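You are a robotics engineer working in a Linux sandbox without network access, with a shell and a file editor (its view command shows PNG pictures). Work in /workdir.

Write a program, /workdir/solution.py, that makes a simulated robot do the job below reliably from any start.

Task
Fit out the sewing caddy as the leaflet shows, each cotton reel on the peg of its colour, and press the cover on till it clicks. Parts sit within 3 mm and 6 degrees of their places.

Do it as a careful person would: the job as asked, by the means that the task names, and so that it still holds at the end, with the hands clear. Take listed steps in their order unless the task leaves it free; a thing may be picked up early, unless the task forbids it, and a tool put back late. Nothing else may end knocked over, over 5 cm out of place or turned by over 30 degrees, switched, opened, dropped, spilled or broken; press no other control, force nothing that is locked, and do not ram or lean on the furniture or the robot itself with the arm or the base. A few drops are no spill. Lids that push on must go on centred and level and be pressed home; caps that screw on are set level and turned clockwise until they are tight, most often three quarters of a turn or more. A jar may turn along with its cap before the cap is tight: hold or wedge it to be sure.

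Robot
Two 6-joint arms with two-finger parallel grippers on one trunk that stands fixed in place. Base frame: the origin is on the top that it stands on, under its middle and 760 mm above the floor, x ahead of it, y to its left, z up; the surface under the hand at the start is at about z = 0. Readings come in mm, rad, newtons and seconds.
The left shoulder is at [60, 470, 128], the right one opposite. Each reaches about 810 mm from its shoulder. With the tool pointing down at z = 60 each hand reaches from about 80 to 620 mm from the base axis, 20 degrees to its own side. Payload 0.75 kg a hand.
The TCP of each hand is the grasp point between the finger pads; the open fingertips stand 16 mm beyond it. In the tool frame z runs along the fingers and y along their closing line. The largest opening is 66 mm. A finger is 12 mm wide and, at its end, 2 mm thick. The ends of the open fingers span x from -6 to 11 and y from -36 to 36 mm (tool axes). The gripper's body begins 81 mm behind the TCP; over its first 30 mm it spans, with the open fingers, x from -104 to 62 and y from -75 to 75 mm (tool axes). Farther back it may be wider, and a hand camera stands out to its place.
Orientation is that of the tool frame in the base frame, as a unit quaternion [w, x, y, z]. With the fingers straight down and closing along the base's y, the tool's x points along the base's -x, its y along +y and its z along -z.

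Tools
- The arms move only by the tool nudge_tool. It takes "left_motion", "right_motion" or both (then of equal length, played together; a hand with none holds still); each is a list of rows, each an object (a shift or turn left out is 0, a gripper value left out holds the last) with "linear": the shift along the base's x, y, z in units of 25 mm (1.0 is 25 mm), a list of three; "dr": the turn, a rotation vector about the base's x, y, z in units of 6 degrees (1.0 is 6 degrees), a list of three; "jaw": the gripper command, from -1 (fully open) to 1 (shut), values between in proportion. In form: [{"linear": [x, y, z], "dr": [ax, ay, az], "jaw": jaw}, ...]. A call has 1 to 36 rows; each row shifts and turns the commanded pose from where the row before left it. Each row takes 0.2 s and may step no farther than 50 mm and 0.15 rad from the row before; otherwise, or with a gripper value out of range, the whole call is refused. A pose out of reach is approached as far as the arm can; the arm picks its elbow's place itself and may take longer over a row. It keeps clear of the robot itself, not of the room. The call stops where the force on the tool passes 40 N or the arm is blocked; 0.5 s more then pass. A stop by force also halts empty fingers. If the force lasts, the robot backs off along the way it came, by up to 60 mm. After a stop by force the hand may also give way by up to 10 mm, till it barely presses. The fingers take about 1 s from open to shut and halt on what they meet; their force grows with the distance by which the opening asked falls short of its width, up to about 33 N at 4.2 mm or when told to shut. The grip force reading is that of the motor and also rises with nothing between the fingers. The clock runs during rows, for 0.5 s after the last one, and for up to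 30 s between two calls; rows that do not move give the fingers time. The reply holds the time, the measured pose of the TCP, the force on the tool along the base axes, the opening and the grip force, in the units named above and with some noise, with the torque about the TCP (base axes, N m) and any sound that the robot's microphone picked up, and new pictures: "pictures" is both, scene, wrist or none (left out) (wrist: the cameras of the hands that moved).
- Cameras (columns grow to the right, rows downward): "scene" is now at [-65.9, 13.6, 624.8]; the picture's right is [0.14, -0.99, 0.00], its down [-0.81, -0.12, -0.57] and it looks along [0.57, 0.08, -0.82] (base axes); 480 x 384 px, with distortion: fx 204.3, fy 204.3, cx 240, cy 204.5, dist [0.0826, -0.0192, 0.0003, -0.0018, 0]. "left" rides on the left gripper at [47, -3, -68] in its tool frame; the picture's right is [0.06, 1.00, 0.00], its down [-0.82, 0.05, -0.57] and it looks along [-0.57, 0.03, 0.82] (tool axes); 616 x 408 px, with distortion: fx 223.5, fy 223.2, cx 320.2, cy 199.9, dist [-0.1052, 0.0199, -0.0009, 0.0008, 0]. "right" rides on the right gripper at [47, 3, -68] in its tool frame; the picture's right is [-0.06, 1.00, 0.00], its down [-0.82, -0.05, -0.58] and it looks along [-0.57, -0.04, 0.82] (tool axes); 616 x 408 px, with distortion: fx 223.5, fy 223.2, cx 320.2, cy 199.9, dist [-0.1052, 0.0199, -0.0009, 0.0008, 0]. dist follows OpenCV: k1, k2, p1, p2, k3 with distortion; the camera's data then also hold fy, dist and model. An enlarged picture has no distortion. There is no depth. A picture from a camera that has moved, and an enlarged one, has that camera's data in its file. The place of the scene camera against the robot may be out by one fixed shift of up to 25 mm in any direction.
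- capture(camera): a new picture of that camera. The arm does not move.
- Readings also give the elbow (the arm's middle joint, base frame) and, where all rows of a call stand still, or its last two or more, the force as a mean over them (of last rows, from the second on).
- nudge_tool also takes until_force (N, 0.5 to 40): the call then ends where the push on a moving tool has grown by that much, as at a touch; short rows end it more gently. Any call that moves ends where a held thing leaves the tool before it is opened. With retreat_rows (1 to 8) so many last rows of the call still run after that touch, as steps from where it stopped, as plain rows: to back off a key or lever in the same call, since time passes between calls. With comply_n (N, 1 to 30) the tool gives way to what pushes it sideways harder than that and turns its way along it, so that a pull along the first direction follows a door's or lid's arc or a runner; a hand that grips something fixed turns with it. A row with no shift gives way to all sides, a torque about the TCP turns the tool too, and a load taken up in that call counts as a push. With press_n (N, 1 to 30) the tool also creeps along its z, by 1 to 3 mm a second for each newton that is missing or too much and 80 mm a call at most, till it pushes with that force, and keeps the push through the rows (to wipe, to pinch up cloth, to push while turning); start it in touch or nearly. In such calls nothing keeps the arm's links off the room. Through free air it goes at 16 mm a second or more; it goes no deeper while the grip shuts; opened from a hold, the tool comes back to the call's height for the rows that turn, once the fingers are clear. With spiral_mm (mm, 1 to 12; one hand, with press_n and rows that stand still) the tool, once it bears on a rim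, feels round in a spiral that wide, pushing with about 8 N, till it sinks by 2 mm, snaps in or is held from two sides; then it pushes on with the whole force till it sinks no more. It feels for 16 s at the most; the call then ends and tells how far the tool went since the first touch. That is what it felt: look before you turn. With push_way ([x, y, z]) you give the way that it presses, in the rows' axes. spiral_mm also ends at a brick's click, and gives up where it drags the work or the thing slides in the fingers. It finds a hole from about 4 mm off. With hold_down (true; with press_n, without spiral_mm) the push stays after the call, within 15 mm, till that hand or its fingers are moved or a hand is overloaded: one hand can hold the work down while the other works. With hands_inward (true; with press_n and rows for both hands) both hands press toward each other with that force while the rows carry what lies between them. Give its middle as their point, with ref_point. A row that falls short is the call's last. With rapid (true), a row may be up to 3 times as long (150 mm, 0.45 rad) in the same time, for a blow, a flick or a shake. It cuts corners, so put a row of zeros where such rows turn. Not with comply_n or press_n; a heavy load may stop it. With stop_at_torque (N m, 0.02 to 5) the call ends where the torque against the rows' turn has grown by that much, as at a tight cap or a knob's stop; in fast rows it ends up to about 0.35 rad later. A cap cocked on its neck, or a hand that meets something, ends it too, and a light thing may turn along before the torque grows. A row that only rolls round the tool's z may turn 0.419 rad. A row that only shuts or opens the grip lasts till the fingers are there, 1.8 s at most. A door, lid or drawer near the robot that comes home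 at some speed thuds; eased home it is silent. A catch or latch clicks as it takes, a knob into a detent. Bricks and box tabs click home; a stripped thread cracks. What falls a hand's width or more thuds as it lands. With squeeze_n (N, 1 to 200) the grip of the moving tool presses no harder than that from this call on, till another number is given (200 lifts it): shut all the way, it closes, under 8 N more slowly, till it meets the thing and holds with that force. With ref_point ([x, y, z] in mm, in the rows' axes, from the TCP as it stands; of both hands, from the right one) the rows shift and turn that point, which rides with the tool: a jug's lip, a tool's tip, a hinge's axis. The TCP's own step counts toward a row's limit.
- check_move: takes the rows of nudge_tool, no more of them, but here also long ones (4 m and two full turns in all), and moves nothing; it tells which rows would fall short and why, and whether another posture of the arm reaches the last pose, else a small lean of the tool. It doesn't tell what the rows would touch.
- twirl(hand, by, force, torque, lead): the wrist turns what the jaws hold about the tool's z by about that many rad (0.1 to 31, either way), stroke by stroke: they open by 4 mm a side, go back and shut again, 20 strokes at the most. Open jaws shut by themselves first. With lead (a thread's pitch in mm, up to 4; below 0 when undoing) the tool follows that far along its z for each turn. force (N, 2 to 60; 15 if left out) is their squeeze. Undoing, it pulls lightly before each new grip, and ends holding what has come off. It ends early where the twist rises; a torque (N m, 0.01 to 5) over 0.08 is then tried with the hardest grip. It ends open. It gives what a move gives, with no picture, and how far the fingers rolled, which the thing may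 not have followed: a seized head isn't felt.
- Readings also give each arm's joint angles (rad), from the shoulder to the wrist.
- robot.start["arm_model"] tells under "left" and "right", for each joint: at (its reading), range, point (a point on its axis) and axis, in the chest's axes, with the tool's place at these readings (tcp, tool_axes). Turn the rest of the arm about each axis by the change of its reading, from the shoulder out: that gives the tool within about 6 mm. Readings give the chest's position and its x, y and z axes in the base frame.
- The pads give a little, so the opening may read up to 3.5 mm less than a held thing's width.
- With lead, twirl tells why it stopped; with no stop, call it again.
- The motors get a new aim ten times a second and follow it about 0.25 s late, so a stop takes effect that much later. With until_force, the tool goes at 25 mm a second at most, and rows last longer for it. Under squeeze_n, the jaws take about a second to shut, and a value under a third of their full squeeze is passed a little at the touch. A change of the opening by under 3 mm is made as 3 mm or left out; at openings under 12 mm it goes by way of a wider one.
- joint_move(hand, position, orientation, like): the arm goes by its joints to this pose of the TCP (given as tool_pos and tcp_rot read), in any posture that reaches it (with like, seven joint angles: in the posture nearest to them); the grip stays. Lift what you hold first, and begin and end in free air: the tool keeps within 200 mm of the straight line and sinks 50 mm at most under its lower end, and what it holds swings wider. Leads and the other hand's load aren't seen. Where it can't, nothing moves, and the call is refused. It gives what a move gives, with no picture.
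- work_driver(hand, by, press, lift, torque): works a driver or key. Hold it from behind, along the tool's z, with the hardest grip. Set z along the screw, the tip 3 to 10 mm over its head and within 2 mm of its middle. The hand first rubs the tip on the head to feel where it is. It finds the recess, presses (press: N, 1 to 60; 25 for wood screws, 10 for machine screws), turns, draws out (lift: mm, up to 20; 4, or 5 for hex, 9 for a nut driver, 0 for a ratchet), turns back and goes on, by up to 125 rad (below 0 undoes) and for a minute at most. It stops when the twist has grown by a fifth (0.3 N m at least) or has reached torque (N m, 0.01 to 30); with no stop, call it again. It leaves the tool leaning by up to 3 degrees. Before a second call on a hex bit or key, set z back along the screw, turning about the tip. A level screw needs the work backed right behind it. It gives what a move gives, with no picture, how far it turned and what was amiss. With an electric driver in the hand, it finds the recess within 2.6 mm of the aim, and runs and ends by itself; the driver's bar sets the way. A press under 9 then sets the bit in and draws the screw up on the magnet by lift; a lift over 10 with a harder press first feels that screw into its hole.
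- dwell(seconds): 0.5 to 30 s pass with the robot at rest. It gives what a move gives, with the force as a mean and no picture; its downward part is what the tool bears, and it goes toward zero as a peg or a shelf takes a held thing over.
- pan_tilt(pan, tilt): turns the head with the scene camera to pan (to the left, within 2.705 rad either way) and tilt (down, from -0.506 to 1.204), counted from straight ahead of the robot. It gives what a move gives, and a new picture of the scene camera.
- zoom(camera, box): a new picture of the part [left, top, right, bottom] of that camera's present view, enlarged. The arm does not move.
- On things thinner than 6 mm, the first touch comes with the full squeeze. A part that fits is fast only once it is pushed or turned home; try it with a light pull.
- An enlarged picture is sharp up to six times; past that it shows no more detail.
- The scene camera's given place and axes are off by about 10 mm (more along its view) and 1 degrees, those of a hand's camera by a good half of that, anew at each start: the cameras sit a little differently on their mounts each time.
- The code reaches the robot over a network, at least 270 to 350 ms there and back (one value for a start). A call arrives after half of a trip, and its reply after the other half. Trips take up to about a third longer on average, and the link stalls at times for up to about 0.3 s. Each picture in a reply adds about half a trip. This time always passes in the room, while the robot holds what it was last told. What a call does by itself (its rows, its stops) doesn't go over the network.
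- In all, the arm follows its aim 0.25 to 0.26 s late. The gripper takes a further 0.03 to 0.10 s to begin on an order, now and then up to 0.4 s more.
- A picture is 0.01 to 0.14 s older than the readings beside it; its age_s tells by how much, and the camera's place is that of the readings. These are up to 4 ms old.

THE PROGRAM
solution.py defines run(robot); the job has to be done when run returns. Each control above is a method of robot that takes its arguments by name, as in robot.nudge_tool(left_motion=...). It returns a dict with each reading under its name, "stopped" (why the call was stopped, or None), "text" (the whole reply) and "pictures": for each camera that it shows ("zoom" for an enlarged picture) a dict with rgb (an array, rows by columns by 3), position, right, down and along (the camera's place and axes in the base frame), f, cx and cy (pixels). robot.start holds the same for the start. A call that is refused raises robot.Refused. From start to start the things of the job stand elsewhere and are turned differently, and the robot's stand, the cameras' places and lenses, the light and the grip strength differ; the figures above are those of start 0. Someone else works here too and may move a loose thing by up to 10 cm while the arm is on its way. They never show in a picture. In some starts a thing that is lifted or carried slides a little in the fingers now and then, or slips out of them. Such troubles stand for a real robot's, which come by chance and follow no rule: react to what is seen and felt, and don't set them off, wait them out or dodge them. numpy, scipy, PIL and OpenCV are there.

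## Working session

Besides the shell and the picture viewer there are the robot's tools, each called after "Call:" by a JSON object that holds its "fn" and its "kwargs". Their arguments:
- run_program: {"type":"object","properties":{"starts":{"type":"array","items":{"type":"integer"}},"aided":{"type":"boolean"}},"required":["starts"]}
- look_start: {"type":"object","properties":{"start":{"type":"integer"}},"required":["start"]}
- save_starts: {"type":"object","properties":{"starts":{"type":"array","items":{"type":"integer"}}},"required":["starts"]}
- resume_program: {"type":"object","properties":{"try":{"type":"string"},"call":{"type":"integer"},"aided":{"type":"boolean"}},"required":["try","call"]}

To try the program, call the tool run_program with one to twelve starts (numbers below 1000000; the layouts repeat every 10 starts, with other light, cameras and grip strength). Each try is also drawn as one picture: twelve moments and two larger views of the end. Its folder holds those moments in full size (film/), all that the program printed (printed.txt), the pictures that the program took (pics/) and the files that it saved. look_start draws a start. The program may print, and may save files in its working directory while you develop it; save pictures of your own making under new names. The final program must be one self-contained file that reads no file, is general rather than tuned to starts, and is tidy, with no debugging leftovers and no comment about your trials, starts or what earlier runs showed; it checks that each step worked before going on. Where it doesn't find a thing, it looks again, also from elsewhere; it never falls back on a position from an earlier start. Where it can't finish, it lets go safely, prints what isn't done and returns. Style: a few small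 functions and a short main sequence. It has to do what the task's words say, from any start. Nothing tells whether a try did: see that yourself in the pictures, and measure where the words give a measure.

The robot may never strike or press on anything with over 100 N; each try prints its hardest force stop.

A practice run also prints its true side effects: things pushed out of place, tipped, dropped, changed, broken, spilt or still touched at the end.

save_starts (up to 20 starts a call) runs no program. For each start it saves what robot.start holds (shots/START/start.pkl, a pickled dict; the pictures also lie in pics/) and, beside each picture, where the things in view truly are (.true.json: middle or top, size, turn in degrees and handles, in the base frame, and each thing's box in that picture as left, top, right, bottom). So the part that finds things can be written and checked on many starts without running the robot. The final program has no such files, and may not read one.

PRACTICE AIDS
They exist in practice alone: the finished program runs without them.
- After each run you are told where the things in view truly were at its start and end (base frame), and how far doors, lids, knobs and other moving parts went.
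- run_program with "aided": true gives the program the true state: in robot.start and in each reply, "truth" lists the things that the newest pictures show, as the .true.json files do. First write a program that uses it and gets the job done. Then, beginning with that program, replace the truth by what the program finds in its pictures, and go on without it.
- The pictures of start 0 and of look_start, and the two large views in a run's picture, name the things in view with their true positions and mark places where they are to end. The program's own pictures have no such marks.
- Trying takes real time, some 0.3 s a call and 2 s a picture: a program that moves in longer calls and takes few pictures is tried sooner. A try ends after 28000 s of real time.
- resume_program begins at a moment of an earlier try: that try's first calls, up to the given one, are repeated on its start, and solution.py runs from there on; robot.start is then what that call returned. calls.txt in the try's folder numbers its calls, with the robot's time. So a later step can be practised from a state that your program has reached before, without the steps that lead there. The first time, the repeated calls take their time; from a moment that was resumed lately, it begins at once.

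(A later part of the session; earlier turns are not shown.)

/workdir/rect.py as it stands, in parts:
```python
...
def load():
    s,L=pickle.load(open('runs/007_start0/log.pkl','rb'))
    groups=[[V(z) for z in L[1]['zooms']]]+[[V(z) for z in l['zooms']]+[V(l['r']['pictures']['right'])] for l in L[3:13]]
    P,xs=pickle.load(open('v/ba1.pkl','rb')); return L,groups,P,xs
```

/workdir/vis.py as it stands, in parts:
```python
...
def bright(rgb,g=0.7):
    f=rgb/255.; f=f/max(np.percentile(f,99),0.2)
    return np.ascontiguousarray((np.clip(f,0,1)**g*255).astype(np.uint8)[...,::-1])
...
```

```bash
cd /workdir && cat src/00_head.py src/10_shape.py src/20_things.py
```

```text
"""Fit out the sewing caddy as its leaflet shows and press the cover on.

Every thing is known by its shape and colours, and is placed in the pictures by fitting the
edges of that shape. The caddy is the common reference: the scene camera and both arms are
calibrated on it, and a held part is steered home by looking at part and caddy together.
Units are mm, rad and N. Poses are 4 x 4 matrices in the caddy's frame: its origin lies on
the desk under the middle of the tray, and its x runs from the wells to the reels.
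"""
import itertools
from collections import namedtuple

import cv2
import numpy as np
from scipy.spatial.transform import Rotation

X, Y, Z = np.eye(3)
DEG = np.pi / 180


# ---------------------------------------------------------------- poses

def pose(place=(0, 0, 0), turn=(0, 0, 0)):
    """The pose with this origin and this rotation vector."""
    T = np.eye(4)
    T[:3, :3], T[:3, 3] = cv2.Rodrigues(np.array(turn, float))[0], place
    return T


def poses(places, turns):
    """An array of poses from their origins and a Rotation that holds as many turns."""
    T = np.tile(np.eye(4), (len(turns), 1, 1))
    T[:, :3, :3], T[:, :3, 3] = turns.as_matrix(), places
    return T


def aim(place, heading, lean):
    """The tool pose whose fingers point down, but for a lean toward the heading."""
    return pose(place, heading * Z) @ pose(turn=(np.pi - lean) * Y)


def inverse(T):
    return np.linalg.inv(T)


def apply(T, points):
    return np.asarray(points, float) @ T[:3, :3].T + T[:3, 3]


def unit(v):
    return v / (np.linalg.norm(v, axis=-1, keepdims=True) + 1e-12)


def moved(T, step):
    """T shifted by step[:3] and turned about its own origin by step[3:], both in fixed axes."""
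    out = pose(turn=step[3:]) @ T
    out[:3, 3] = T[:3, 3] + step[:3]
    return out


def raised(T, height):
    return pose(height * Z) @ T


def gap(A, B):
    """The step that moves pose A to pose B."""
    turn = Rotation.from_matrix(B[:3, :3] @ A[:3, :3].T).as_rotvec()
    return np.r_[B[:3, 3] - A[:3, 3], turn]


def spread(*sigmas):
    """Covariance of a pose from three spreads in mm and three in degrees."""
    return np.diag((np.array(sigmas, float) * [1, 1, 1, DEG, DEG, DEG]) ** 2)


# ---------------------------------------------------------------- shapes

# Hue, hue tolerance, least and most saturation. Where two faces meet, the earlier colour
# names the edge. 'light' is brighter than what lies beside it and 'dark' darker; 'grey' and
# 'any' take whatever edge there is, and 'none' only hides what lies behind it.
COLOURS = {
    'red': (0, 13, .42, 2), 'orange': (23, 9, .55, 2), 'yellow': (50, 9, .55, 2),
    'green': (129, 28, .3, 2), 'blue': (225, 10, .52, 2), 'purple': (270, 17, .36, 2),
    'pink': (337, 14, .24, .6), 'brass': (43, 9, .5, .9), 'brown': (24, 9, .42, .8),
    'wood': (32, 12, .3, .68), 'sky': (207, 16, .2, .55), 'tray': (207, 11, .42, 2),
    'dark': (0, 999, -1, 2), 'white': (0, 999, -1, .24), 'light': (0, 999, -1, .24),
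    'grey': (0, 999, -1, .27), 'any': (0, 999, -1, 2), 'none': (0, -999, -1, 2)}
NAMES = list(COLOURS)
RANGES = np.array(list(COLOURS.values()), np.float32)
DARK, WHITE, LIGHT, GREY, ANY, NONE = range(len(NAMES) - 6, len(NAMES))


def loft(rings, colours):
    """Coloured quads between closed rings that run anticlockwise, listed from the top down."""
    rings = np.array(rings, float)
    ahead = np.roll(rings, -1, axis=1)
    quads = np.stack([rings[:-1], rings[1:], ahead[1:], ahead[:-1]], axis=2)
    return [(q, NAMES.index(c)) for band, c in zip(quads, colours.split()) for q in band]


def lathe(profile, colours, at=(0, 0), sides=24):
    """A round body from its (radius, height) profile."""
    a = np.arange(sides) * 2 * np.pi / sides
    ring = np.c_[np.cos(a), np.sin(a), 0 * a] * (1 + 2.5 / sides ** 2)
    return loft([ring * r + [*at, z] for r, z in profile], colours)


def oblong(half_x, half_y, corner, z, at=(0, 0)):
    """A ring in the form of a rectangle with round corners."""
    points = []
    for k, (sx, sy) in enumerate(((1, 1), (-1, 1), (-1, -1), (1, -1))):
        a = (k + np.linspace(0, 1, 4)) * np.pi / 2
        middle = np.array([sx * (half_x - corner), sy * (half_y - corner)])
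        arc = middle + corner * np.c_[np.cos(a), np.sin(a)]
        side = -2 * middle * ((1, 0), (0, 1))[k % 2]
        points += [*arc, *(arc[-1] + side * t for t in np.arange(1, 6) / 6)]
    return np.c_[np.array(points) + at, np.full(len(points), z)]


def block(half_x, half_y, corner, low, high, colours, at=(0, 0)):
    """A closed block; the colours are those of its top, sides and bottom."""
    return loft([oblong(s * half_x, s * half_y, s * corner, z, at)
                 for s, z in ((0, high), (1, high), (1, low), (0, low))], colours)


class Shape:
    """A coloured surface, with sample points along all of its edges."""

    def __init__(self, faces, spacing=3.0, origin=(0, 0, 0)):
        self.quads = np.array([q for q, _ in faces]) - origin
        self.colour = np.array([c for _, c in faces] + [NONE])
        self.centre = self.quads.mean(axis=1)
        self.normal = unit(np.cross(self.quads[:, 2] - self.quads[:, 0],
                                    self.quads[:, 3] - self.quads[:, 1]))
        corners = [[tuple(p) for p in q] for q in self.quads.round(3).tolist()]
        owner = {(a, b): i for i, q in enumerate(corners)
                 for a, b in zip(q, q[1:] + q[:1]) if a != b}
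        rows = []
        for (a, b), i in owner.items():
            j = owner.get((b, a), -1)
            a, b = np.array(a), np.array(b)
            if self.colour[i] == NONE:
                continue
            convex = j < 0 or (self.centre[j] - a) @ self.normal[i] < -1e-3
            if convex or self.colour[i] < self.colour[j]:
                n = int(np.linalg.norm(b - a) / spacing) + 1
                rows += [(*(a + (b - a) * (k + .5) / n), *unit(b - a), i, j, convex)
                         for k in range(n)]
        rows = np.array(rows).reshape(-1, 9)
        self.point, self.tangent = rows[:, :3], rows[:, 3:6]
        self.face, self.other, self.convex = rows[:, 6:].astype(int).T

    def facing(self, eye):
        return ((eye - self.centre) * self.normal).sum(axis=1) > 0

    def edges(self, eye):
        """Points, tangents and colours of the outlines and colour borders seen from eye."""
        front = np.r_[self.facing(eye), False]
        border = self.colour[self.face] < self.colour[self.other]
        seen = front[self.face] & np.where(front[self.other], border, self.convex > 0)
        return self.point[seen], self.tangent[seen], self.colour[self.face[seen]]


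# ---------------------------------------------------------------- the things of the job

RAINBOW = ('red', 'orange', 'yellow', 'green', 'blue', 'purple')
PEGS = {c: (4.1, 100 - 40 * i) for i, c in enumerate(RAINBOW)}
WELLS = {'red': (-50, 85), 'pink': (-50, 0), 'yellow': (-50, -85)}
CUPS = {'brown': (0, 17), 'white': (0, -17)}
POST, SPINDLE, PINS = (2, 85), (2, -85), ((59.6, 80), (59.6, -40))


def tray_faces():
    """The tray about its middle, with heights counted from the desk."""
    walls = ((0, 0, 0, 12.3), (87.5, 127.5, 5.5, 12.3), (87.5, 127.5, 5.5, 34), (90.1, 130, 8, 34),
             (90.1, 130, 8, 18.8), (94.3, 134.1, 11.4, 18.8), (94.3, 134.1, 11.4, 11.3))
    faces = loft([oblong(*wall) for wall in walls], 'tray ' * 6)
    for colour, at in WELLS.items():
        faces += lathe([(0, 19), (22.9, 19), (23.8, 19), (23.8, 23.7), (26.4, 23.7), (26.4, 12.3)],
                       f'{colour} none none any none', at, 32)
    for colour, at in CUPS.items():
        faces += lathe([(0, 15), (8.2, 15), (8.2, 28.8), (11.1, 28.8), (11.1, 12.3)],
                       f'none none {colour} {colour}', at)
    for at, tip, radius, top, pad in ((POST, 3.5, 5.5, 33, 11), (SPINDLE, 1.2, 2.5, 59, 9)):
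        faces += lathe([(0, top), (tip, top), (radius, top - 2.6), (radius, 18.9), (pad, 18.9), (pad, 12.3)],
                       'white white white any none', at)
    for at in PINS:
        faces += lathe([(0, 21.1), (1.3, 21.1), (2.55, 18.6), (2.55, 12.3)], 'white ' * 3, at, 12)
    return faces


def rack_faces():
    faces = block(22.85, 117.8, 3.8, 0, 7.9, 'light light none')
    for colour, (x, y) in PEGS.items():
        faces += lathe([(0, 35.5), (1.6, 35.5), (3, 33), (3, 7.9)], f'{colour} ' * 3, (x, y), 16)
        faces += lathe([(0, 8), (5.45, 8)], colour, (-15.3, y), 16)
    for _, y in PINS:
        faces += lathe([(0, 8), (3.6, 8)], 'dark', (0, y), 12)
    return faces


def divider_faces(half):
    outline = ((0, 0, 35), (1.5, 15, 35), (1.5, 20, 22), (1.5, half, 22), (1.5, half, 3),
               (1.5, half - 3, 0), (0, 0, 0))
    return loft([oblong(x, y, x / 4, z) for x, y, z in outline], 'grey ' * 6)


def cover_faces():
    faces = block(94, 134, 11, 0, 62.6, 'none none none') + block(6.6, 49.5, 2, 75.2, 83.2, 'tray ' * 3)
    for side in (1, -1):
        faces += block(25, 1, .4, 0, 23.6, 'tray ' * 3, (0, 135.5 * side))
    return faces


def reel_faces(colour):
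    half = [(0, 34), (3.5, 34), (3.5, 40), (4.95, 40), (11.25, 40), (12.5, 40), (12.5, 37.55), (12.1, 37.55)]
    colours = f'none none white {colour} white white none'.split()
    return lathe(half + [(r, 40 - z) for r, z in half[::-1]], ' '.join([*colours, colour, *colours[::-1]]))


def disc_faces(colour):
    return lathe([(0, 15.8), (21, 15.8), (23, 13.8), (23, 1), (22, 0), (0, 0)], f'{colour} ' * 5, sides=32)


def cushion_faces():
    dome = [(21 * np.sin(a), 14.2 + 16.5 * np.cos(a)) for a in np.linspace(0, np.pi / 2, 7)]
    return lathe(dome + [(23, 14.2), (23, 1), (22, 0), (0, 0)], 'pink ' * 6 + 'wood ' * 4, sides=32)


CHALK = lathe([(0, 55), (2, 55), (7.5, 40), (7.5, 1.2), (6.3, 0), (0, 0)], 'sky sky white white white')
CASE = lathe([(0, 55), (6, 55), (7.5, 53.5), (7.5, 28.8), (7.5, 24.6), (7.5, 1.2), (6.3, 0), (0, 0)],
             'brown brown brown brass brown brown brown')
THIMBLE = lathe([(0, 21.5), (5.3, 21.5), (7.5, 18), (9.2, 0), (0, 0)], 'brass brass brass any')
BOBBIN = lathe([(0, 11.5), (2.95, 11.5), (10.1, 11.5), (10.1, 10.4), (9.4, 10.4), (9.4, 1.1), (10.1, 1.1),
                (10.1, 0), (2.95, 0), (0, 0)], 'dark grey grey none none none grey grey dark')


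class Kind:
    """A kind of part. Its origin is its middle; heights are given from its foot."""

    def __init__(self, name, faces, width, grip, mark=None, turns=24, heading=0, two_ended=False):
        corners = np.array([quad for quad, _ in faces]).reshape(-1, 3)
        self.half = abs(corners).max(axis=0) * [1, 1, .5]
        self.name, self.width, self.heading, self.round = name, width, heading, turns > 2
        self.shape = Shape(faces, 2.5 if self.round else 4, self.half[2] * Z)
        self.grip = np.array(grip) - self.half[2] * Z
        self.mark = mark and (NAMES.index(mark[0]), mark[1], (mark[2] - self.half[2]) * Z)
        self.turns = np.array([pose(turn=2 * np.pi * k / turns * Z) for k in range(turns)])
        self.ends = [np.eye(4), pose(turn=np.pi * Y)][:1 + two_ended]

    def seat(self, at, foot, turn=0):
        return pose((*at, foot + self.half[2]), turn * Z)

    def depth(self, T):
        """How far its lowest point lies under its middle in pose T."""
        return -(self.shape.quads @ T[2, :3]).min()


TRAY = Shape(tray_faces(), 5)
RACK = Kind('reel rack', rack_faces(), 46, (4.1, 0, 22), turns=1)
REELS = {c: Kind(f'{c} reel', reel_faces(c), 25, (0, 0, 26), (c, 12, 20), two_ended=True) for c in RAINBOW}
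SHORT = Kind('short divider', divider_faces(57), 3, (0, 0, 27), turns=2, heading=np.pi / 2)
LONG = Kind('long divider', divider_faces(126), 3, (0, 0, 27), turns=2, heading=np.pi / 2)
WHEEL = Kind('needle wheel', disc_faces('red'), 46, (0, 0, 11), ('red', 20, 10))
CUSHION = Kind('pin cushion', cushion_faces(), 46, (0, 0, 11), ('pink', 18, 22))
TAPE = Kind('tape measure', disc_faces('yellow'), 46, (0, 0, 11), ('yellow', 20, 10))
PENCIL = Kind('chalk pencil', CHALK, 15, (0, 0, 35), ('sky', 5, 45))
NEEDLES = Kind('needle case', CASE, 15, (0, 0, 38), ('brown', 8, 27))
THIMBLE = Kind('thimble', THIMBLE, 17, (0, 0, 11), ('brass', 8, 11))
BOBBIN = Kind('bobbin', BOBBIN, 20, (0, 0, 7), ('dark', 3, 11.5), two_ended=True)
COVER = Kind('cover', cover_faces(), 13.2, (0, 0, 76), turns=2, heading=np.pi / 2)
```

```bash
cd /workdir && cat src/30_vision.py src/35_find.py
```

```text
# ---------------------------------------------------------------- seeing

Fit = namedtuple('Fit', 'pose share count info')


def likeness(rgb, colour):
    """How well pixels match a colour index (or an array of them), from 0 to 1."""
    hsv = cv2.cvtColor(rgb.reshape(-1, 1, 3), cv2.COLOR_RGB2HSV).reshape(rgb.shape)
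    hue, width, low, high = np.moveaxis(RANGES[colour], -1, 0)
    margins = ((width - abs((hsv[..., 0] - hue + 180) % 360 - 180)) / 6,
               (hsv[..., 1] - low) / .12, (high - hsv[..., 1]) / .12, (hsv[..., 2] - 20) / 16)
    return np.prod([np.clip(m + .5, 0, 1) for m in margins], axis=0)


def contrast(inside, outside, colour):
    """How well pairs of pixels match the two sides of an edge of a colour, from -1 to 1."""
    like = likeness(inside, colour)
    step = np.clip(6 * np.log((inside.sum(axis=-1) + 24) / (outside.sum(axis=-1) + 24)), -1, 1)
    plain = like - likeness(outside, colour)
    return np.select([colour == DARK, colour == WHITE, colour == LIGHT, colour >= GREY],
                     [-step, np.maximum(plain, like * step), like * step, like * abs(step) ** .5], plain)


class Shot:
    """A picture, the pose of its camera, and the things that may hide others in it."""

    def __init__(self, picture, camera):
        self.rgb = cv2.GaussianBlur(picture['rgb'].astype(np.float32), (0, 0), .7)
        self.size = np.array(self.rgb.shape[1::-1])
        self.f = np.array([picture['f'], picture.get('fy', picture['f'])])
        self.middle = np.array([picture['cx'], picture['cy']]) - .5
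        self.dist = np.array(picture.get('dist', np.zeros(5)), float)
        self.camera, self.blockers = camera, []

    @property
    def eye(self):
        return self.camera[:3, 3]

    def project(self, points):
        local = (points - self.eye) @ self.camera[:3, :3]
        ab = local[..., :2] / np.maximum(local[..., 2:], 1e-3)
        ab /= np.maximum(1, np.linalg.norm(ab, axis=-1, keepdims=True) / 2.2)
        a, b = ab[..., 0], ab[..., 1]
        k1, k2, p1, p2 = self.dist[:4]
        r2 = a * a + b * b
        k = 1 + k1 * r2 + k2 * r2 * r2 + 2 * p1 * b + 2 * p2 * a
        return self.middle + self.f * np.stack([a * k + p2 * r2, b * k + p1 * r2], axis=-1)

    def on_level(self, pixels, z):
        """The points at height z that show at these pixels."""
        ab = cv2.undistortPoints((pixels[:, None] - self.middle) / self.f, np.eye(3), self.dist)
        rays = np.c_[ab[:, 0], np.ones(len(ab))] @ self.camera[:3, :3].T
        return self.eye + rays * (z - self.eye[2]) / rays[:, 2:]

    def within(self, pixels, margin=3):
        return ((pixels > margin) & (pixels < self.size - 1 - margin)).all(axis=-1)

    def sample(self, pixels):
        return cv2.remap(self.rgb, pixels.astype(np.float32), None, cv2.INTER_LINEAR,
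                         borderMode=cv2.BORDER_REPLICATE)

    def paint(self, things, window):
        """Draws things within a window of pixels: the face at each pixel, and those faces."""
        faces = []
        for shape, T in things:
            front = shape.facing(apply(inverse(T), self.eye))
            faces.append((apply(T, shape.quads[front]), shape.normal[front] @ T[:3, :3].T,
                          shape.colour[:-1][front]))
        quads, normals, colours = map(np.concatenate, zip(*faces))
        depth, corners = (quads - self.eye) @ self.camera[:3, 2], self.project(quads)
        drawn = ((corners.max(axis=1) > window[0]) & (corners.min(axis=1) < window[1])).all(axis=1)
        drawn = np.flatnonzero(drawn & (depth.min(axis=1) > 1))
        canvas = np.full(self.rgb.shape[:2], -1, np.int32)
        corners = np.round(corners * 8).astype(np.int32)
        for i in drawn[np.argsort(-depth[drawn].max(axis=1))]:
            cv2.fillConvexPoly(canvas, corners[i], int(i), shift=3)
        return canvas, np.r_[quads[:, 0], [Z]], np.r_[normals, [0 * Z]], np.r_[colours, NONE]

    def index(self, pixels):
        return tuple(np.round(np.clip(pixels, 0, self.size - 1)).astype(int).T[::-1])

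    def edges(self, shape, T):
        """The edges of a shape at pose T that stand out in this picture, in the shape's frame."""
        edges = shape.edges(apply(inverse(T), self.eye))
        points = apply(T, edges[0])
        pixels, _, out = self.frame(points, edges[1] @ T[:3, :3].T)
        seen = self.within(pixels)
        if seen.any():
            window = pixels[seen].min(axis=0) - 3, pixels[seen].max(axis=0) + 3
            canvas, corner, normal, colour = self.paint([(shape, T)] + self.blockers, window)
            for side in (-2, 0, 2):
                face = canvas[self.index(pixels + side * out)]
                seen &= ((corner[face] - points) * normal[face]).sum(axis=1) < (3 if side else .8)
            seen &= (colour[face] != edges[2]) | (edges[2] >= DARK)
        return tuple(column[seen] for column in edges)

    def frame(self, points, tangents):
        """Pixels of edge points, and the picture's directions along and out of the edges."""
        pixels = self.project(points)
        along = unit(self.project(points + .1 * tangents) - pixels)
        return pixels, along, along[..., ::-1] * [-1, 1]

    def offsets(self, edges, T, reach):
        """How far out from each expected edge the real one lies (px), and if there is one."""
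        points, tangents, colours = edges
        pixels, along, out = self.frame(apply(T, points), tangents @ T[:3, :3].T)
        steps = np.arange(-reach - 2, reach + 2.1, .5)
        line = pixels[:, None] + steps[:, None] * out[:, None]
        rgb = sum(self.sample(line + k * along[:, None]) for k in (-1.3, 0, 1.3)) / 3
        slope = np.linalg.norm(rgb[:, 6:-2] - rgb[:, 2:-6], axis=2)
        slope /= 2 * rgb.mean(axis=(1, 2))[:, None] + 20
        score = slope * contrast(rgb[:, :-8], rgb[:, 8:], colours[:, None])
        steps = steps[4:-4]
        before, peak, after = slope[:, :-2], slope[:, 1:-1], slope[:, 2:]
        score = (score * np.exp(-(steps / reach) ** 2))[:, 1:-1] * (peak >= before) * (peak > after)
        k = np.arange(len(points)), score.argmax(axis=1)
        fine = (before[k] - after[k]) / np.minimum(before[k] - 2 * peak[k] + after[k], -1e-9) / 4
        return steps[1 + k[1]] + np.clip(fine, -.25, .25), (score[k] > .04) & self.within(pixels), out

    def scores(self, shape, T, guesses, width):
        """How well the shape's coloured edges fit the picture at each of many poses like T."""
        points, tangents, colours = shape.edges(apply(inverse(T), self.eye))
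        use = np.flatnonzero(colours != ANY)
        use, scores = use[::len(use) // 250 + 1], []
        for some in np.array_split(guesses, len(guesses) // 1000 + 1):
            turns = some[:, :3, :3].transpose(0, 2, 1)
            pixels, _, out = self.frame(points[use] @ turns + some[:, None, :3, 3], tangents[use] @ turns)
            score = contrast(self.sample(pixels - width * out), self.sample(pixels + width * out), colours[use])
            scores.append((score * self.within(pixels)).mean(axis=1))
        return np.concatenate(scores)

    def agreement(self, shape, T):
        """The share of the shape's picture that has the colour it should have."""
        pixels = self.project(apply(T, shape.centre))
        canvas, _, _, colours = self.paint([(shape, T)] + self.blockers, (pixels.min(axis=0), pixels.max(axis=0)))
        own = (canvas >= 0) & (canvas < shape.facing(apply(inverse(T), self.eye)).sum())
        own[own] = colours[canvas[own]] != NONE
        return likeness(self.rgb[own], colours[canvas[own]]).mean() if own.any() else 0


def fit(shots, shape, prior, cov, start=None, reaches=(7, 5, 3, 2)):
    """The pose at which the shape's edges best match the pictures, given a rough one."""
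    T, stiff = prior if start is None else start, np.linalg.inv(cov)
    for n, reach in enumerate(reaches):
        if n in (0, len(reaches) - 2):
            edges = [shot.edges(shape, T) for shot in shots]
        rows, errors, total = [np.zeros((0, 6))], [np.zeros(0)], 0
        for shot, seen in zip(shots, edges):
            if len(seen[0]):
                offset, found, out = shot.offsets(seen, T, reach)
                points = apply(T, seen[0][found])
                slope = np.stack([((shot.project(points + .01 * e) - shot.project(points))
                                   * out[found]).sum(axis=1) * 100 for e in (X, Y, Z)], axis=1)
                rows.append(np.c_[slope, np.cross(points - T[:3, 3], slope)])
                errors.append(offset[found])
                total += len(found)
        rows, errors, step = np.concatenate(rows), np.concatenate(errors), np.zeros(6)
        for scale in np.array([1, .5, .3, .3]) * reach:
            weight = 1 / (1 + ((errors - rows @ step) / scale) ** 2) ** 2
            info = rows.T @ (rows * weight[:, None])
            step = np.linalg.solve(info + stiff, rows.T @ (weight * errors) + stiff @ gap(T, prior))
        T = moved(T, step)
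    count = int((abs(errors - rows @ step) < 1).sum())
    return Fit(T, count / max(total, 1), count, info)


def search(shot, shape, prior, cov, draws=1500, tries=4):
    """As fit, where the rough pose may be too far off for its edges to be found from there."""
    steps = np.random.default_rng(0).multivariate_normal(np.zeros(6), cov, draws)
    guesses = poses(prior[:3, 3] + steps[:, :3],
                    Rotation.from_rotvec(steps[:, 3:]) * Rotation.from_matrix(prior[:3, :3]))
    starts = [prior, *guesses[np.argsort(-shot.scores(shape, prior, guesses, 4))[:tries]]]
    return max((fit([shot], shape, prior, cov, start, (10, 7, 5, 3, 2)) for start in starts),
               key=lambda found: found.count * found.share)


# ---------------------------------------------------------------- finding things

BOARD = np.array([[-100, -365], [245, 327]])
BOARD_TOP = 9.2
WORK_AREA = np.array([[-310, -420], [330, 520]])


def floor_under(point):
    return BOARD_TOP * ((point[..., :2] > BOARD[0]) & (point[..., :2] < BOARD[1])).all(axis=-1)


def blobs(shot, colour, radius, most):
    """Pixels at the middles of the clearest patches of a colour that have about this radius."""
    if colour == DARK:
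        like = -np.log(shot.rgb.sum(axis=2) + 24)
        near = cv2.GaussianBlur(likeness(shot.rgb, GREY), (0, 0), 2 * radius) ** 3
    else:
        like, near = likeness(shot.rgb, colour), 1
    small, large = (cv2.GaussianBlur(like, (0, 0), k * radius) for k in (.6, 1.5))
    response = (small - large) * near
    peaks = (response == cv2.dilate(response, np.ones((int(radius) + 5,) * 2))) & (response > .04)
    pixels = np.argwhere(peaks)[np.argsort(-response[peaks])][:, ::-1].astype(float)
    spots = shot.on_level(pixels, 15)[:, :2] if len(pixels) else pixels
    return pixels[((spots > WORK_AREA[0]) & (spots < WORK_AREA[1])).all(axis=1)][:most]


def guesses_at(shot, kind, pixel):
    """Groups of poses, standing, tilted or lying, in which a part would show its mark at a pixel."""
    shifts = np.array(list(itertools.product((-3, 0, 3), (-3, 0, 3), [0]))) * kind.mark[1] / 8
    floor = floor_under(shot.on_level(pixel[None], 15)[0])
    for tilt, count in ((0, 1), (25, 8), (55, 12), (90, 24)):
        for k in range(count):
            T = pose(turn=2 * np.pi * k / count * Z) @ pose(turn=tilt * DEG * Y)
            mark = T[:3, :3] @ kind.mark[2]
            T[:3, 3] = shot.on_level(pixel[None], floor + kind.depth(T) + mark[2])[0] - mark
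            yield np.array([pose(shift) @ T for shift in shifts])


def guesses_on_board(kind, headings):
    """Groups of poses in which a long part could stand on the board."""
    for heading in headings:
        T = pose((0, 0, BOARD_TOP + kind.half[2] + 8 * (kind is RACK)), heading * Z)
        grid = np.mgrid[-420:420:3, -420:420:7, 0:1].reshape(3, -1).T
        places = apply(T, grid)
        places = places[(floor_under(places) > 0) & (abs(places[:, :2]) > (95, 135)).any(axis=1)]
        for some in np.array_split(places[np.argsort(places[:, 1])], 4):
            yield poses(some, Rotation.from_rotvec([heading * Z] * len(some)))


def slack(kind, T, shift, height, tilt):
    """The covariance of a part's rough pose; a round part's turn about its axis does not show."""
    cov = spread(shift, shift, height, tilt, tilt, tilt)
    if kind.round:
        cov[3:, 3:] -= .999 * cov[3, 3] * np.outer(T[:3, 2], T[:3, 2])
    return cov


def best_fits(shot, kind, groups, tries):
    """Fits the likeliest guesses; gives pairs of merit and pose."""
    ranked = []
    for group in groups:
        scores = shot.scores(kind.shape, group[len(group) // 2], group, 2)
        ranked += [(scores[i], group[i]) for i in np.argsort(-scores)[:1 if kind.round else 200]]
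    results, tried = [], []
    for score, T in sorted(ranked, key=lambda pair: -pair[0]):
        if len(tried) == tries or score < .08:
            break
        if kind.round or all(np.linalg.norm(gap(T, other)[:3]) > 15 for other in tried):
            tried.append(T)
            cov = slack(kind, T, 6, 3, 12) if kind.round else spread(6, 10, .5, .3, .3, 3)
            found = fit([shot], kind.shape, T, cov, reaches=(6, 4, 3, 2, 2))
            results.append((found.share * shot.agreement(kind.shape, found.pose), found.pose))
    return results


def detect(shot, kind, count=1):
    """The best poses, apart from each other, at which a picture shows parts of a kind."""
    if kind.round:
        scale = shot.f[0] / np.linalg.norm(shot.on_level(shot.size[None] / 2, 0) - shot.eye)
        pixels = blobs(shot, kind.mark[0], kind.mark[1] * scale, 6 + 6 * count * (kind.mark[1] < 10))
        results = [pair for pixel in pixels
                   for pair in best_fits(shot, kind, guesses_at(shot, kind, pixel), 3)]
    else:
        headings = np.arange(4 // len(kind.turns)) * np.pi / 2
        results = best_fits(shot, kind, guesses_on_board(kind, headings), 4 + 4 * count)
    best = []
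    for merit, T in sorted(results, key=lambda pair: -pair[0]):
        if all(np.linalg.norm(T[:3, 3] - other[:3, 3]) > 15 for _, other in best):
            best.append((merit, T))
    return best
```

```bash
cd /workdir && cat src/40_arm.py src/50_setup.py; cat hooks.py solution.py tools.py t13.py old.py
```

```text
# ---------------------------------------------------------------- the arms

JOINTS = [0, 1, 3, 4, 5, 6]
UPPER_ARM, FOREARM, HAND = np.array([59.55, 0, 300]), 300, 199.75
SAG = np.array([0, 27, 33, 30, 20, 0]) * 1e-6       # rad by which a joint gives, per mm of lever
FRICTION = np.array([5, 12, 8.5, 2.5, 2, 5]) * 1e-3  # rad by which a joint trails its command
WIDEST = 66

# Sections of a finger from its tip back: z, then x from and to, then y beyond half the opening.
FINGER = ((15.6, -1.4, 8.5, 0, 2), (-10, -10.7, 13.7, 2.6, 13.2), (-25, -16.2, 16.7, 4.1, 19.8),
          (-50, -25.3, 21.8, 6.7, 30.7))


def fingers(opening):
    faces = []
    for side in (1, -1):
        rings = [[(x, side * (opening / 2 + y), z)
                  for x, y in ((x0, y0), (x1, y0), (x1, y1), (x0, y1))[::side]]
                 for z, x0, x1, y0, y1 in FINGER]
        faces += loft(rings, 'dark none none')
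    return Shape(faces, 1.5)


def camera_of(picture):
    axes = np.array([picture['right'], picture['down'], picture['along']]).T
    return pose(picture['position'], Rotation.from_matrix(axes).as_rotvec())


def enlarge(robot, name, wide, points, least=40):
    """An enlarged picture of the points in a camera's wide view, or None if they are not in it."""
    pixels = wide.project(points)
    low, high = pixels.min(axis=0), pixels.max(axis=0)
    half = wide.size / 2 * min(max(*((high - low) / wide.size), least / wide.size[1]), 1)
    if not wide.within((low + high) / 2, 0):
        return None
    middle = np.clip((low + high) / 2, half, wide.size - half)
    box = [int(v) for v in np.r_[middle - half, middle + half]]
    shot = Shot(robot.zoom(camera=name, box=box)['pictures']['zoom'], wide.camera)
    shot.blockers = wide.blockers
    return shot


class Arm:
    """One arm, with the errors of its base, its joints and its camera's mount as far as known."""

    def __init__(self, robot, side, base):
        self.robot, self.side, self.base = robot, side, base
        model = robot.start['arm_model'][side]
        self.root = np.add(robot.start['chest position'], model['point'][1])
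        self.limits = np.array(model['range'])[JOINTS]
        self.error = np.zeros(15)
        self.cov = np.diag(np.r_[20, 20, 4, np.array([2, .6, .8, 3.5, 2, 2]) * DEG,
                                 6, 4, 12, np.full(3, .6 * DEG)] ** 2)
        self.note(robot.start)
        self.lens = robot.start['pictures'][side]
        self.mount = inverse(self.reading) @ camera_of(self.lens)
        self.command = None

    def chain(self, q):
        """Tool poses in the robot's own frame for rows of joint angles."""
        q = np.atleast_2d(q)
        upper = Rotation.from_euler('ZY', np.c_[-q[:, 0], q[:, 1]])
        fore = upper * Rotation.from_rotvec(q[:, 2:3] * Y)
        tool = fore * Rotation.from_euler('ZYZ', q[:, 3:] * [-1, 1, -1])
        return poses(self.root + upper.apply(UPPER_ARM) + fore.apply(FOREARM * Z)
                     + tool.apply(HAND * Z), tool)

    def unchain(self, T):
        """The joint angles for tool poses in the robot's own frame; out of reach, it stretches."""
        T = np.reshape(T, (-1, 4, 4))
        x, y, z = (T[:, :3, 3] - HAND * T[:, :3, 2] - self.root).T
        upper, far = np.linalg.norm(UPPER_ARM), np.sqrt(x * x + y * y + z * z)
        heading, slope = np.arctan2(y, x), np.arctan2(np.hypot(x, y), z)
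        up, down = (np.arccos(np.clip((a * a + far * far - b * b) / (2 * a * far), -1, 1))
                    for a, b in ((upper, FOREARM), (FOREARM, upper)))
        shoulder = slope - up - np.arctan2(UPPER_ARM[0], UPPER_ARM[2])
        fore = Rotation.from_euler('ZY', np.c_[heading, slope + down])
        wrist = (fore.inv() * Rotation.from_matrix(T[:, :3, :3])).as_euler('ZYZ')
        return np.c_[-heading, shoulder, slope + down - shoulder, wrist * [-1, 1, -1]]

    def joints(self, goals):
        return self.unchain(inverse(pose(self.error[:3]) @ self.base) @ goals) - self.error[3:9]

    def frames(self, error):
        """Where the tool and its camera are, given these errors."""
        tool = pose(error[:3]) @ self.base @ self.chain(self.q + error[3:9])[0]
        return tool, tool @ moved(self.mount, error[9:])

    @property
    def tool(self):
        return self.frames(self.error)[0]

    @property
    def shoulder(self):
        return apply(self.base, self.root) + self.error[:3]

    def bearing(self, point):
        return np.arctan2(*(point - self.shoulder)[1::-1])

    def note(self, reply):
        w, *xyz = reply[f'{self.side}_tcp_rot']
        self.reading = pose(reply[f'{self.side}_tool_pos'], Rotation.from_quat([*xyz, w]).as_rotvec())
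        self.q = self.unchain(self.reading)[0]
        self.opening, self.reply = reply[f'{self.side}_gripper_width'], reply

    def send(self, rows, **options):
        self.note(self.robot.nudge_tool(**{f'{self.side}_motion': rows}, **options))
        return self.reply['stopped']

    def sagging(self, q):
        """The commands at which the joints rest at angles q."""
        def height(angles):
            return (self.chain(angles) @ [0, 0, -110, 1])[:, 2]
        levers = np.stack([height(q + d) - height(q) for d in 1e-3 * np.eye(6)], axis=1) * 1e3
        return q + SAG * levers

    def anchor(self):
        """Sets the commanded pose anew, so that it is known; to be done in free air."""
        self.command = self.chain(self.sagging(self.q[None]))[0]
        x, y, z, w = Rotation.from_matrix(self.command[:3, :3]).as_quat().tolist()
        self.note(self.robot.joint_move(hand=self.side, position=self.command[:3, 3].tolist(),
                                        orientation=[w, x, y, z]))

    def route(self, goals, pace):
        """Joint angles row by row: along straight lines, or by the joints where the tool turns far."""
        here, path, t = self.tool, [self.q], np.linspace(0, 1, 41)[:, None]
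        for goal in goals:
            step = gap(here, goal)
            if np.linalg.norm(step[3:]) < .2:
                fine = self.joints(np.array([moved(here, step * k) for k in t]))
            else:
                fine = path[-1] + t * (self.joints(goal) - path[-1])
            T = self.chain(fine)
            shifts = np.linalg.norm(np.diff(T[:, :3, 3], axis=0), axis=1)
            turns = np.linalg.norm(np.diff(T[:, :3, :3], axis=0), axis=(1, 2)) / np.sqrt(2)
            cost = np.r_[0, np.cumsum(np.maximum(shifts / pace, turns / .11) + 1e-6)]
            marks = np.linspace(0, cost[-1], int(cost[-1]) + 2)[1:]
            path += list(np.transpose([np.interp(marks, cost, angles) for angles in fine.T]))
            here = goal

    def go(self, *goals, pace=32, opening=None, **options):
        """Moves through the poses, leading each joint by its sag and friction; tells of a stop."""
        path = self.route(goals, pace)
        leads = list(itertools.accumulate(np.diff(path, axis=0), initial=np.zeros(6),
                                          func=lambda lead, step: np.clip(lead + step / .001, -1, 1)))
        leads = np.array(leads[1:] + [leads[-1]] * 2 + [leads[-1] * [0, 0, 0, 1, 1, 1]])
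        rows = []
        for T in self.chain(self.sagging(np.r_[path[1:], [path[-1]] * 3]) + leads * FRICTION):
            step, self.command = gap(self.command, T), T
            parts = int(max(np.linalg.norm(step[:3]) / 49, np.linalg.norm(step[3:]) / .149)) + 1
            rows += [{'linear': (step[:3] / 25 / parts).tolist(),
                      'dr': (step[3:] / (6 * DEG) / parts).tolist()}] * parts
        if opening is not None:
            rows[0] = {**rows[0], 'jaw': 1 - 2 * opening / WIDEST}
        for first in range(0, len(rows), 36):
            if self.send(rows[first:first + 36], **options):
                self.command = self.chain(self.sagging(self.q[None]))[0]
                return self.reply['stopped']
        return None

    def settle(self, goal, point=(0, 0, 0)):
        """Brings a point of the tool right over its place in the goal.

        The wrist has little friction, so the last of the way is made by swinging about it.
        """
        for attempt in range(6):
            tool = self.tool
            miss = apply(goal, point) - apply(tool, point)
            if attempt < 2 and (np.linalg.norm(miss[:2]) > 2 or abs(miss[2]) > 1.5):
                self.go(goal)
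            elif np.linalg.norm(miss[:2]) > .35:
                wrist = apply(tool, -HAND * Z)
                swing = np.cross(Z, miss) / (apply(tool, point) - wrist)[2]
                self.go(pose(wrist, swing) @ pose(-wrist) @ tool)
            else:
                break

    def view(self, picture=None):
        """What the hand's camera shows; with a picture given, only where things would show."""
        tool, camera = self.frames(self.error)
        shot = Shot(picture or self.robot.capture(camera=self.side)['pictures'][self.side], camera)
        shot.blockers = [(fingers(self.opening), tool)]
        return shot

    def close_up(self, points):
        return enlarge(self.robot, self.side, self.view(self.lens), points, 80)

    def calibrate(self, shot, shape, carried=False):
        """Updates the errors from a picture of the caddy or of the fingers; tells if they were seen."""
        def seen(error):
            tool, camera = self.frames(error)
            return shot.camera @ inverse(camera) @ (tool if carried else np.eye(4))

        def slope(error):
            return np.array([gap(seen(error), seen(error + d)) for d in 1e-4 * np.eye(15)]).T * 1e4

        if not carried:
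            self.cov[:3, :3] += .3 ** 2 * np.eye(3)
        J, error = slope(self.error), self.error
        cov = J @ self.cov @ J.T + spread(.6, .6, .6, .15, .15, .15)
        rough = np.trace(cov[:3, :3]) > 9
        found = (search if rough else fit)(*(shot if rough else [shot],), shape, seen(error), cov)
        if found.share < .4 or found.count < 40:
            return False
        noise = inverse(found.info / 3 + inverse(100 * cov)) + spread(.15, .15, .15, .07, .07, .07)
        for _ in range(3):
            J = slope(error)
            gain = self.cov @ J.T @ inverse(J @ self.cov @ J.T + noise)
            error = self.error + gain @ (gap(seen(error), found.pose) + J @ (error - self.error))
        print('   cal', self.side, '%.2f' % found.share, found.count, gap(seen(self.error), found.pose) / [1, 1, 1, DEG, DEG, DEG])
        self.error, self.cov = error, self.cov - gain @ J @ self.cov
        return True


# ---------------------------------------------------------------- getting ready

class Unfinished(Exception):
    """A step that could not be done."""


def around(T, *half):
    """The corners of a box about a pose."""
    return apply(T, np.array(list(itertools.product((-1, 1), repeat=3))) * half)


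def park(arm):
    """Takes the arm up and out to its own side, clear of the work and of the head's view."""
    heading = arm.bearing(apply(arm.base, arm.root * [1, 1.2, 1] + 300 * X))
    rest = aim(apply(pose(arm.shoulder, heading * Z), [270, 0, 170]), heading, 0)
    arm.go(raised(arm.tool, max(230 - arm.tool[2, 3], 0)), rest)


def find_tray(robot):
    """The head's wide view, and the tray's pose as the head sees it from the robot's frame."""
    for pan, tilt in ((.2, 1), (-.2, .9), (.6, .9)):
        picture = robot.pan_tilt(pan=pan, tilt=tilt)['pictures']['scene']
        wide = Shot(picture, camera_of(picture))
        mask = cv2.morphologyEx(np.uint8(likeness(wide.rgb, NAMES.index('tray')) > .5),
                                cv2.MORPH_OPEN, np.ones((3, 3)))
        outlines = cv2.findContours(mask, cv2.RETR_EXTERNAL, cv2.CHAIN_APPROX_SIMPLE)[0]
        for outline in sorted(outlines, key=cv2.contourArea, reverse=True)[:3]:
            middle, size, angle = cv2.minAreaRect(np.float32(wide.on_level(outline[:, 0], 25)[:, :2]))
            angle = (angle + 90 * (size[0] > size[1]) + 90) % 180 - 90
            guesses = [pose((*middle, 0), (angle + turn) * DEG * Z) for turn in (0, 180)]
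            shot = enlarge(robot, 'scene', wide, around(guesses[0], 120, 160, 30))
            found = max((search(shot, TRAY, T, spread(8, 8, 15, 1, 1, 2)) for T in guesses),
                        key=lambda found: found.count)
            if found.share > .45:
                print('tray', found.share, found.count, gap(np.eye(4), found.pose))
                return wide, found.pose
    raise Unfinished('the tray was not found')


def viewpoint(point, heading, lean, distance):
    """The tool pose whose fingers point at a point from this far."""
    return aim(point, heading, lean) @ pose(-distance * Z)


def calibrate(arm):
    """Shows the hand's camera its own fingers, and the caddy from several sides."""
    inward, bearing = -np.sign(arm.root[1]), arm.bearing(np.zeros(3))
    views = ((0, 10, 170), (50, 15, 140), (-50, 25, 150), (10, 35, 170), (-90, 0, 140), (0, 0, 200))
    fingers_seen = views_taken = 0
    for turn, lean, distance in views:
        arm.go(viewpoint((0, -30 * inward, 20), bearing + inward * turn * DEG, lean * DEG, distance))
        if fingers_seen < 2:
            shot = arm.close_up(around(arm.tool, 20, 55, 20))
            shot.blockers = []
            fingers_seen += arm.calibrate(shot, fingers(arm.opening), carried=True)
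        views_taken += arm.calibrate(arm.view(), TRAY)
        if views_taken == 4 and fingers_seen:
            return
    raise Unfinished(f'the {arm.side} arm could not be calibrated')


def get_ready(robot):
    """Parks the arms, finds the caddy and takes it as the frame; gives arms and head's view."""
    arms = [Arm(robot, side, np.eye(4)) for side in ('left', 'right')]
    for arm in arms:
        arm.anchor()
        park(arm)
    head, tray = find_tray(robot)
    head.camera = inverse(tray) @ head.camera
    for arm in arms:
        arm.base = inverse(pose(tray[:3, 3] * [1, 1, 0], np.arctan2(tray[1, 0], tray[0, 0]) * Z))
        calibrate(arm)
        park(arm)
    return arms, head


import core, pickle, numpy as np
from core import *
np.set_printoptions(precision=2,suppress=True,linewidth=190)
U=np.array([1,1,1,DEG,DEG,DEG]); MOVES=[]
_go=Arm.go
def go(self,*goals,**k):
    q0=self.q; path=self.route(goals,k.get('pace',32)); r=_go(self,*goals,**k)
    MOVES.append(dict(side=self.side,q0=q0,path=path,q=self.q,cmd=self.unchain(self.command)[0],stop=r,force=self.reply[self.side+'_force'],opening=self.opening)); return r
Arm.go=go
import sys; sys.path.insert(0,'/workdir')
from hooks import *
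def run(robot):
    (left,right),head=get_ready(robot); S={'head':head,'grip':[],'leaf':[]}
    right.go(aim((-30,-150,250),80*DEG,65*DEG))
    for yaw,op in ((0,66),(-90,66),(-180,66),(-135,66),(-90,20),(0,20)):
        left.go(aim((-10,110,130),yaw*DEG,0),opening=op); left.go(left.tool); right.note(left.reply)
        S['grip'].append((right.close_up(around(left.tool@pose(-90*Z),100,100,110)),left.tool,left.opening,left.q))
    park(right); rng=np.random.default_rng(0)
    left.go(raised(left.tool,60),opening=66)
    for p,h,l in (((150,120,200),-30,20),((150,0,200),-60,35),((60,0,200),-10,35)):
        left.go(aim(p,h*DEG,l*DEG)); left.calibrate(left.view(),TRAY); S['leaf'].append(left.view())
    for a in (left,right):
        for k in range(14):
            while 1:
                p=np.array([rng.uniform(-150,230),rng.uniform(-100,350) if a is left else rng.uniform(-300,0),125]); G=aim(p,a.bearing(p)+rng.uniform(-1,1),rng.uniform(0,.6))
                if 330<np.linalg.norm(apply(G,-200*Z)-a.shoulder)<575 and a.joints(G)[0,4]>.4: break
            a.go(raised(G,70)); a.go(raised(G,15),pace=15); a.go(raised(G,5),pace=4); a.go(G,pace=4)
            for m in range(2): a.go(moved(a.tool,np.r_[rng.normal(0,2,3),0,0,0]))
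            w=apply(a.tool,-200*Z); a.go(pose(w,np.r_[rng.normal(0,.005,2),0])@pose(-w)@a.tool)
            a.go(raised(G,70))
        park(a)
    S['moves']=MOVES
    pickle.dump(S,open('log.pkl','wb'))
import pickle, time, sys, glob, json
from core import *
from vis import bright, grid
from mont import mont
np.set_printoptions(precision=2,suppress=True,linewidth=190)
def cam_of(p):
    T=np.eye(4); u,_,vt=np.linalg.svd(np.array([p['right'],p['down'],p['along']]).T); T[:3,:3]=u@vt; T[:3,3]=p['position']; return T
def overlay(shot,things,sc=1,crop=None):
    im=cv2.resize(bright(shot.rgb),None,fx=sc,fy=sc,interpolation=cv2.INTER_CUBIC)
    for shape,T in things:
        e=shot.edges(shape,T)
        if not len(e[0]): continue
        o,ok,_=shot.offsets(e,T,2)
        for q,k in zip(shot.project(apply(T,e[0])),ok&(abs(o)<1)):
            cv2.circle(im,tuple(np.round(((q+.5)*sc-.5)*8).astype(int)),7,(0,255,0) if k else (0,0,255),-1,cv2.LINE_AA,3)
    if crop is not None:
        a=np.array(crop)*sc; im=im[int(max(a[1],0)):int(a[3]),int(max(a[0],0)):int(a[2])]
    return im
def tune(build,P,K,groups,reaches=(5,4,3,2,2),free=(0,1,2,3,4,5),prior=0.3,verbose=True):
    """groups: list of [shots, T]; refines shape parameters K and the poses"""
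    for reach in reaches:
        S=build(P); Sk=[]
        for k in K:
            for e in (1e-2,-1e-2):
                s=build({**P,k:P[k]+e})
                if len(s.point)==len(S.point): break
            Sk.append((s.point-S.point)/e if len(s.point)==len(S.point) else 0*S.point)
        key={p.tobytes()+t.tobytes():i for i,(p,t) in enumerate(zip(S.point,S.tangent))}
        data=[]
        for shots,T in groups:
            J=[];r=[]
            for sh in shots:
                e=sh.edges(S,T)
                if not len(e[0]): continue
                o,ok,out=sh.offsets(e,T,reach); ix=np.array([key[p.tobytes()+t.tobytes()] for p,t in zip(e[0],e[1])])[ok]
                p=apply(T,e[0][ok]); sl=np.stack([((sh.project(p+.01*a)-sh.project(p))*out[ok]).sum(1)*100 for a in (X,Y,Z)],1)
                J.append(np.c_[np.array([((d[ix]@T[:3,:3].T)*sl).sum(1) for d in Sk]).T.reshape(len(ix),len(K)),sl,np.cross(p-T[:3,3],sl)]); r.append(o[ok])
            data.append((np.vstack(J),np.concatenate(r)))
        nk=len(K); dk=np.zeros(nk); dp=np.zeros((len(groups),6)); reg=np.diag([(1e-2 if i<3 else 1) if i in free else 1e12 for i in range(6)])
        for sc in np.array([1,.5,.35,.35])*reach:
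            H=np.eye(nk)*prior; b=np.zeros(nk); keep=[]; al=[]
            for (J,r),d in zip(data,dp):
                e=r-J@np.r_[dk,d]; w=1/(1+(e/sc)**2)**2; A=J.T@(J*w[:,None]); c=J.T@(w*r); Ci=np.linalg.inv(A[nk:,nk:]+reg)
                H+=A[:nk,:nk]-A[:nk,nk:]@Ci@A[nk:,:nk]; b+=c[:nk]-A[:nk,nk:]@Ci@c[nk:]; keep.append((Ci,A[nk:,:nk],c[nk:])); al+=list(abs(e))
            dk=np.linalg.solve(H,b); dp=np.array([Ci@(c-B@dk) for Ci,B,c in keep])
        for k,d in zip(K,dk): P[k]+=d
        for g,d in zip(groups,dp): g[1]=moved(g[1],d)
        if verbose: print(reach,len(al),'%.3f'%np.median(al),end='; ',flush=True)
    print('\n',{k:round(float(P[k]),2) for k in K})
from tools import *
L=pickle.load(open('v/layouts.pkl','rb'))
KINDS=[*REELS.values(),WHEEL,CUSHION,TAPE,PENCIL,NEEDLES,THIMBLE,BOBBIN]
def truth(k):
    th=json.load(open(glob.glob(f'shots/{k}/**/*scene*.true.json',recursive=True)[0]))['things']; O=np.array(th[0]['centre'])*[1,1,0]-[145.8,0,0]
    return [(t['name'].replace('cotton ','').replace('white ','').replace('brass ',''),np.array(t['centre'])-O,t['tilt']) for t in th]
for k in map(int,sys.argv[1:]):
    sh=L[k][0]; t0=time.time(); tr=truth(k); s=''
    for kind in KINDS:
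        n=3 if kind is BOBBIN else 1; b=detect(sh,kind,n); s+=' | '+kind.name[:8]
        for m,T in b[:n]:
            tilt=np.degrees(np.arccos(T[2,2])); c=[(np.linalg.norm(p-T[:3,3]),t) for nm,p,t in tr if nm==kind.name]
            s+=' %.2f'%m+(' e%.0f t%.0f/%d'%(min(c)[0],tilt,min(c)[1]) if c and (kind is not BOBBIN or min(c)[0]<15) else ' (%.0f,%.0f) t%.0f'%(*T[:2,3],tilt))
        if len(b)>n and b[n][0]>.2: s+=' [%.2f]'%b[n][0]
    print(k,'%.0fs'%(time.time()-t0),s)
from tools import *
def load(run,n):
    f=glob.glob(f'runs/{run}/pics/{n}_*.json')[0]; p=json.load(open(f)); p['rgb']=cv2.imread(f[:-4]+'png')[...,::-1].copy(); return p
def layout(k):
    if k==0:
        S=pickle.load(open('runs/010_start0/log.pkl','rb')); return S['scene']
    a,b=[Shot(p,camera_of(p)) for p in (load(f'004_start{k}','003'),load(f'004_start{k}','004'))]
    x,y={1:(262,15),3:(262,15),2:(262,65)}.get(k,(312,15))
    f=search(b,TRAY,pose((x,y,0)),spread(15,15,15,1,1,1),4000)
    for s in (a,b): s.camera=inverse(f.pose)@s.camera
    return a,b
if __name__=='__main__':
    L=[layout(k) for k in range(10)]; pickle.dump(L,open('v/layouts.pkl','wb')); ims=[]
    for k,shots in enumerate(L):
        gx,gy=np.meshgrid(np.arange(450,-300,-1.6),np.arange(540,60,-1.6),indexing='ij'); pts=np.stack([gx,gy,0*gx],-1); im=np.zeros(gx.shape+(3,),np.float32)
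        for s in shots[::-1]:
            u=s.project(pts); m=s.within(u); im[m]=s.sample(u)[m]
        im=bright(im); cv2.putText(im,str(k),(3,14),0,.5,(0,255,255),1)
        for x in range(-200,401,100):
            for y in range(100,501,100): cv2.circle(im,(int((540-y)/1.6),int((450-x)/1.6)),1,(0,255,255),-1)
        ims.append(im)
    mont(ims,'v/a.png',5,1)
```

```bash
cd /workdir && cat vis.py mont.py; cat > t14.py <<'EOF'
from tools import *
L=pickle.load(open('v/layouts.pkl','rb'))
for k in (1,3):
    sh=L[k][0]; print(sh.size, sh.f, sh.eye)
    cv2.imwrite(f'v/l{k}.png',bright(sh.rgb))
EOF
python t14.py; cat shots/1/pics/*scene*.true.json | head -c 1500
```

```text
import numpy as np, cv2, pickle
from mont import mont
def bright(rgb,g=0.7):
    f=rgb/255.; f=f/max(np.percentile(f,99),0.2)
    return np.ascontiguousarray((np.clip(f,0,1)**g*255).astype(np.uint8)[...,::-1])
def grid(im,st=50):
    for x in range(0,im.shape[1],st): cv2.line(im,(x,0),(x,6),(0,255,255),1); cv2.putText(im,str(x),(x+1,15),0,0.33,(0,255,255),1)
    for y in range(st,im.shape[0],st): cv2.line(im,(0,y),(6,y),(0,255,255),1); cv2.putText(im,str(y),(7,y+4),0,0.33,(0,255,255),1)
    return im
import sys,cv2,numpy as np
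def mont(files,out,cols=2,s=1.0):
    ims=[cv2.imread(f) if isinstance(f,str) else f for f in files]
    ims=[cv2.resize(i,None,fx=s,fy=s,interpolation=cv2.INTER_CUBIC if s>=1 else cv2.INTER_AREA) for i in ims]
    h=max(i.shape[0] for i in ims); w=max(i.shape[1] for i in ims)
    rows=(len(ims)+cols-1)//cols
    M=np.zeros((rows*h,cols*w,3),np.uint8)
    for k,i in enumerate(ims):
        M[k//cols*h:k//cols*h+i.shape[0],k%cols*w:k%cols*w+i.shape[1]]=i
    cv2.imwrite(out,M)
if __name__=='__main__':
    mont(sys.argv[4:],sys.argv[1],int(sys.argv[2]),float(sys.argv[3]))
[480 384] [510.8 510.8] [-323.07   19.63  585.58]
[480 384] [508.2 508.2] [-359.68    4.47  617.94]
{"time_s": 0.0, "things": [{"name": "reel rack", "centre": [408.0, 15.0, 35.0], "size": [236.0, 46.0, 36.0], "yaw": -90.0, "tilt": 0, "foot_top_z": [17.0, 53.0], "box": [208, 152, 279, 169]}, {"name": "red cotton reel", "centre": [392.0, 192.0, 29.0], "size": [25.0, 24.0, 40.0], "yaw": -90.0, "tilt": 0, "foot_top_z": [9.0, 49.0], "box": [185, 154, 195, 168]}, {"name": "orange cotton reel", "centre": [482.0, 212.0, 29.0], "size": [25.0, 24.0, 40.0], "yaw": 153.0, "tilt": 0, "foot_top_z": [9.0, 49.0], "box": [183, 134, 193, 147]}, {"name": "yellow cotton reel", "centre": [325.0, 192.0, 29.0], "size": [25.0, 24.0, 40.0], "yaw": -90.0, "tilt": 0, "foot_top_z": [9.0, 49.0], "box": [181, 170, 192, 184]}, {"name": "green cotton reel", "centre": [401.0, 330.0, 29.0], "size": [25.0, 24.0, 40.0], "yaw": -116.0, "tilt": 0, "foot_top_z": [9.0, 49.0], "box": [142, 150, 154, 163]}, {"name": "blue cotton reel", "centre": [325.0, 410.0, 20.0], "size": [25.0, 24.0, 40.0], "yaw": 87.0, "tilt": 0, "foot_top_z": [0.0, 40.0], "box": [110, 169, 125, 182]}, {"name": "purple cotton reel", "centre": [388.0, 267.0, 29.0], "size": [25.0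, 24.0, 40.0], "yaw": 32.0, "tilt": 0, "foot_top_z": [9.0, 49.0], "box": [161, 154, 173, 168]}, {"name": "long divider", "centre": [460.0, 15.0, 27.0], "size": [252.0, 3.0, 35.0], "yaw": -90.0, "tilt": 0, "foot_top_z": [9.0, 44.0], "box": [208, 144, 281, 154]}, {"name": "short divider", "centre": [490.0, 90.0, 27.0], "size": [114.0, 3.0, 35.0], "yaw": -90.0, "tilt": 0, "
```

```bash
cd /workdir && python mont.py v/a.png 2 2 v/l1.png v/l3.png
```

```text
(no output)
```

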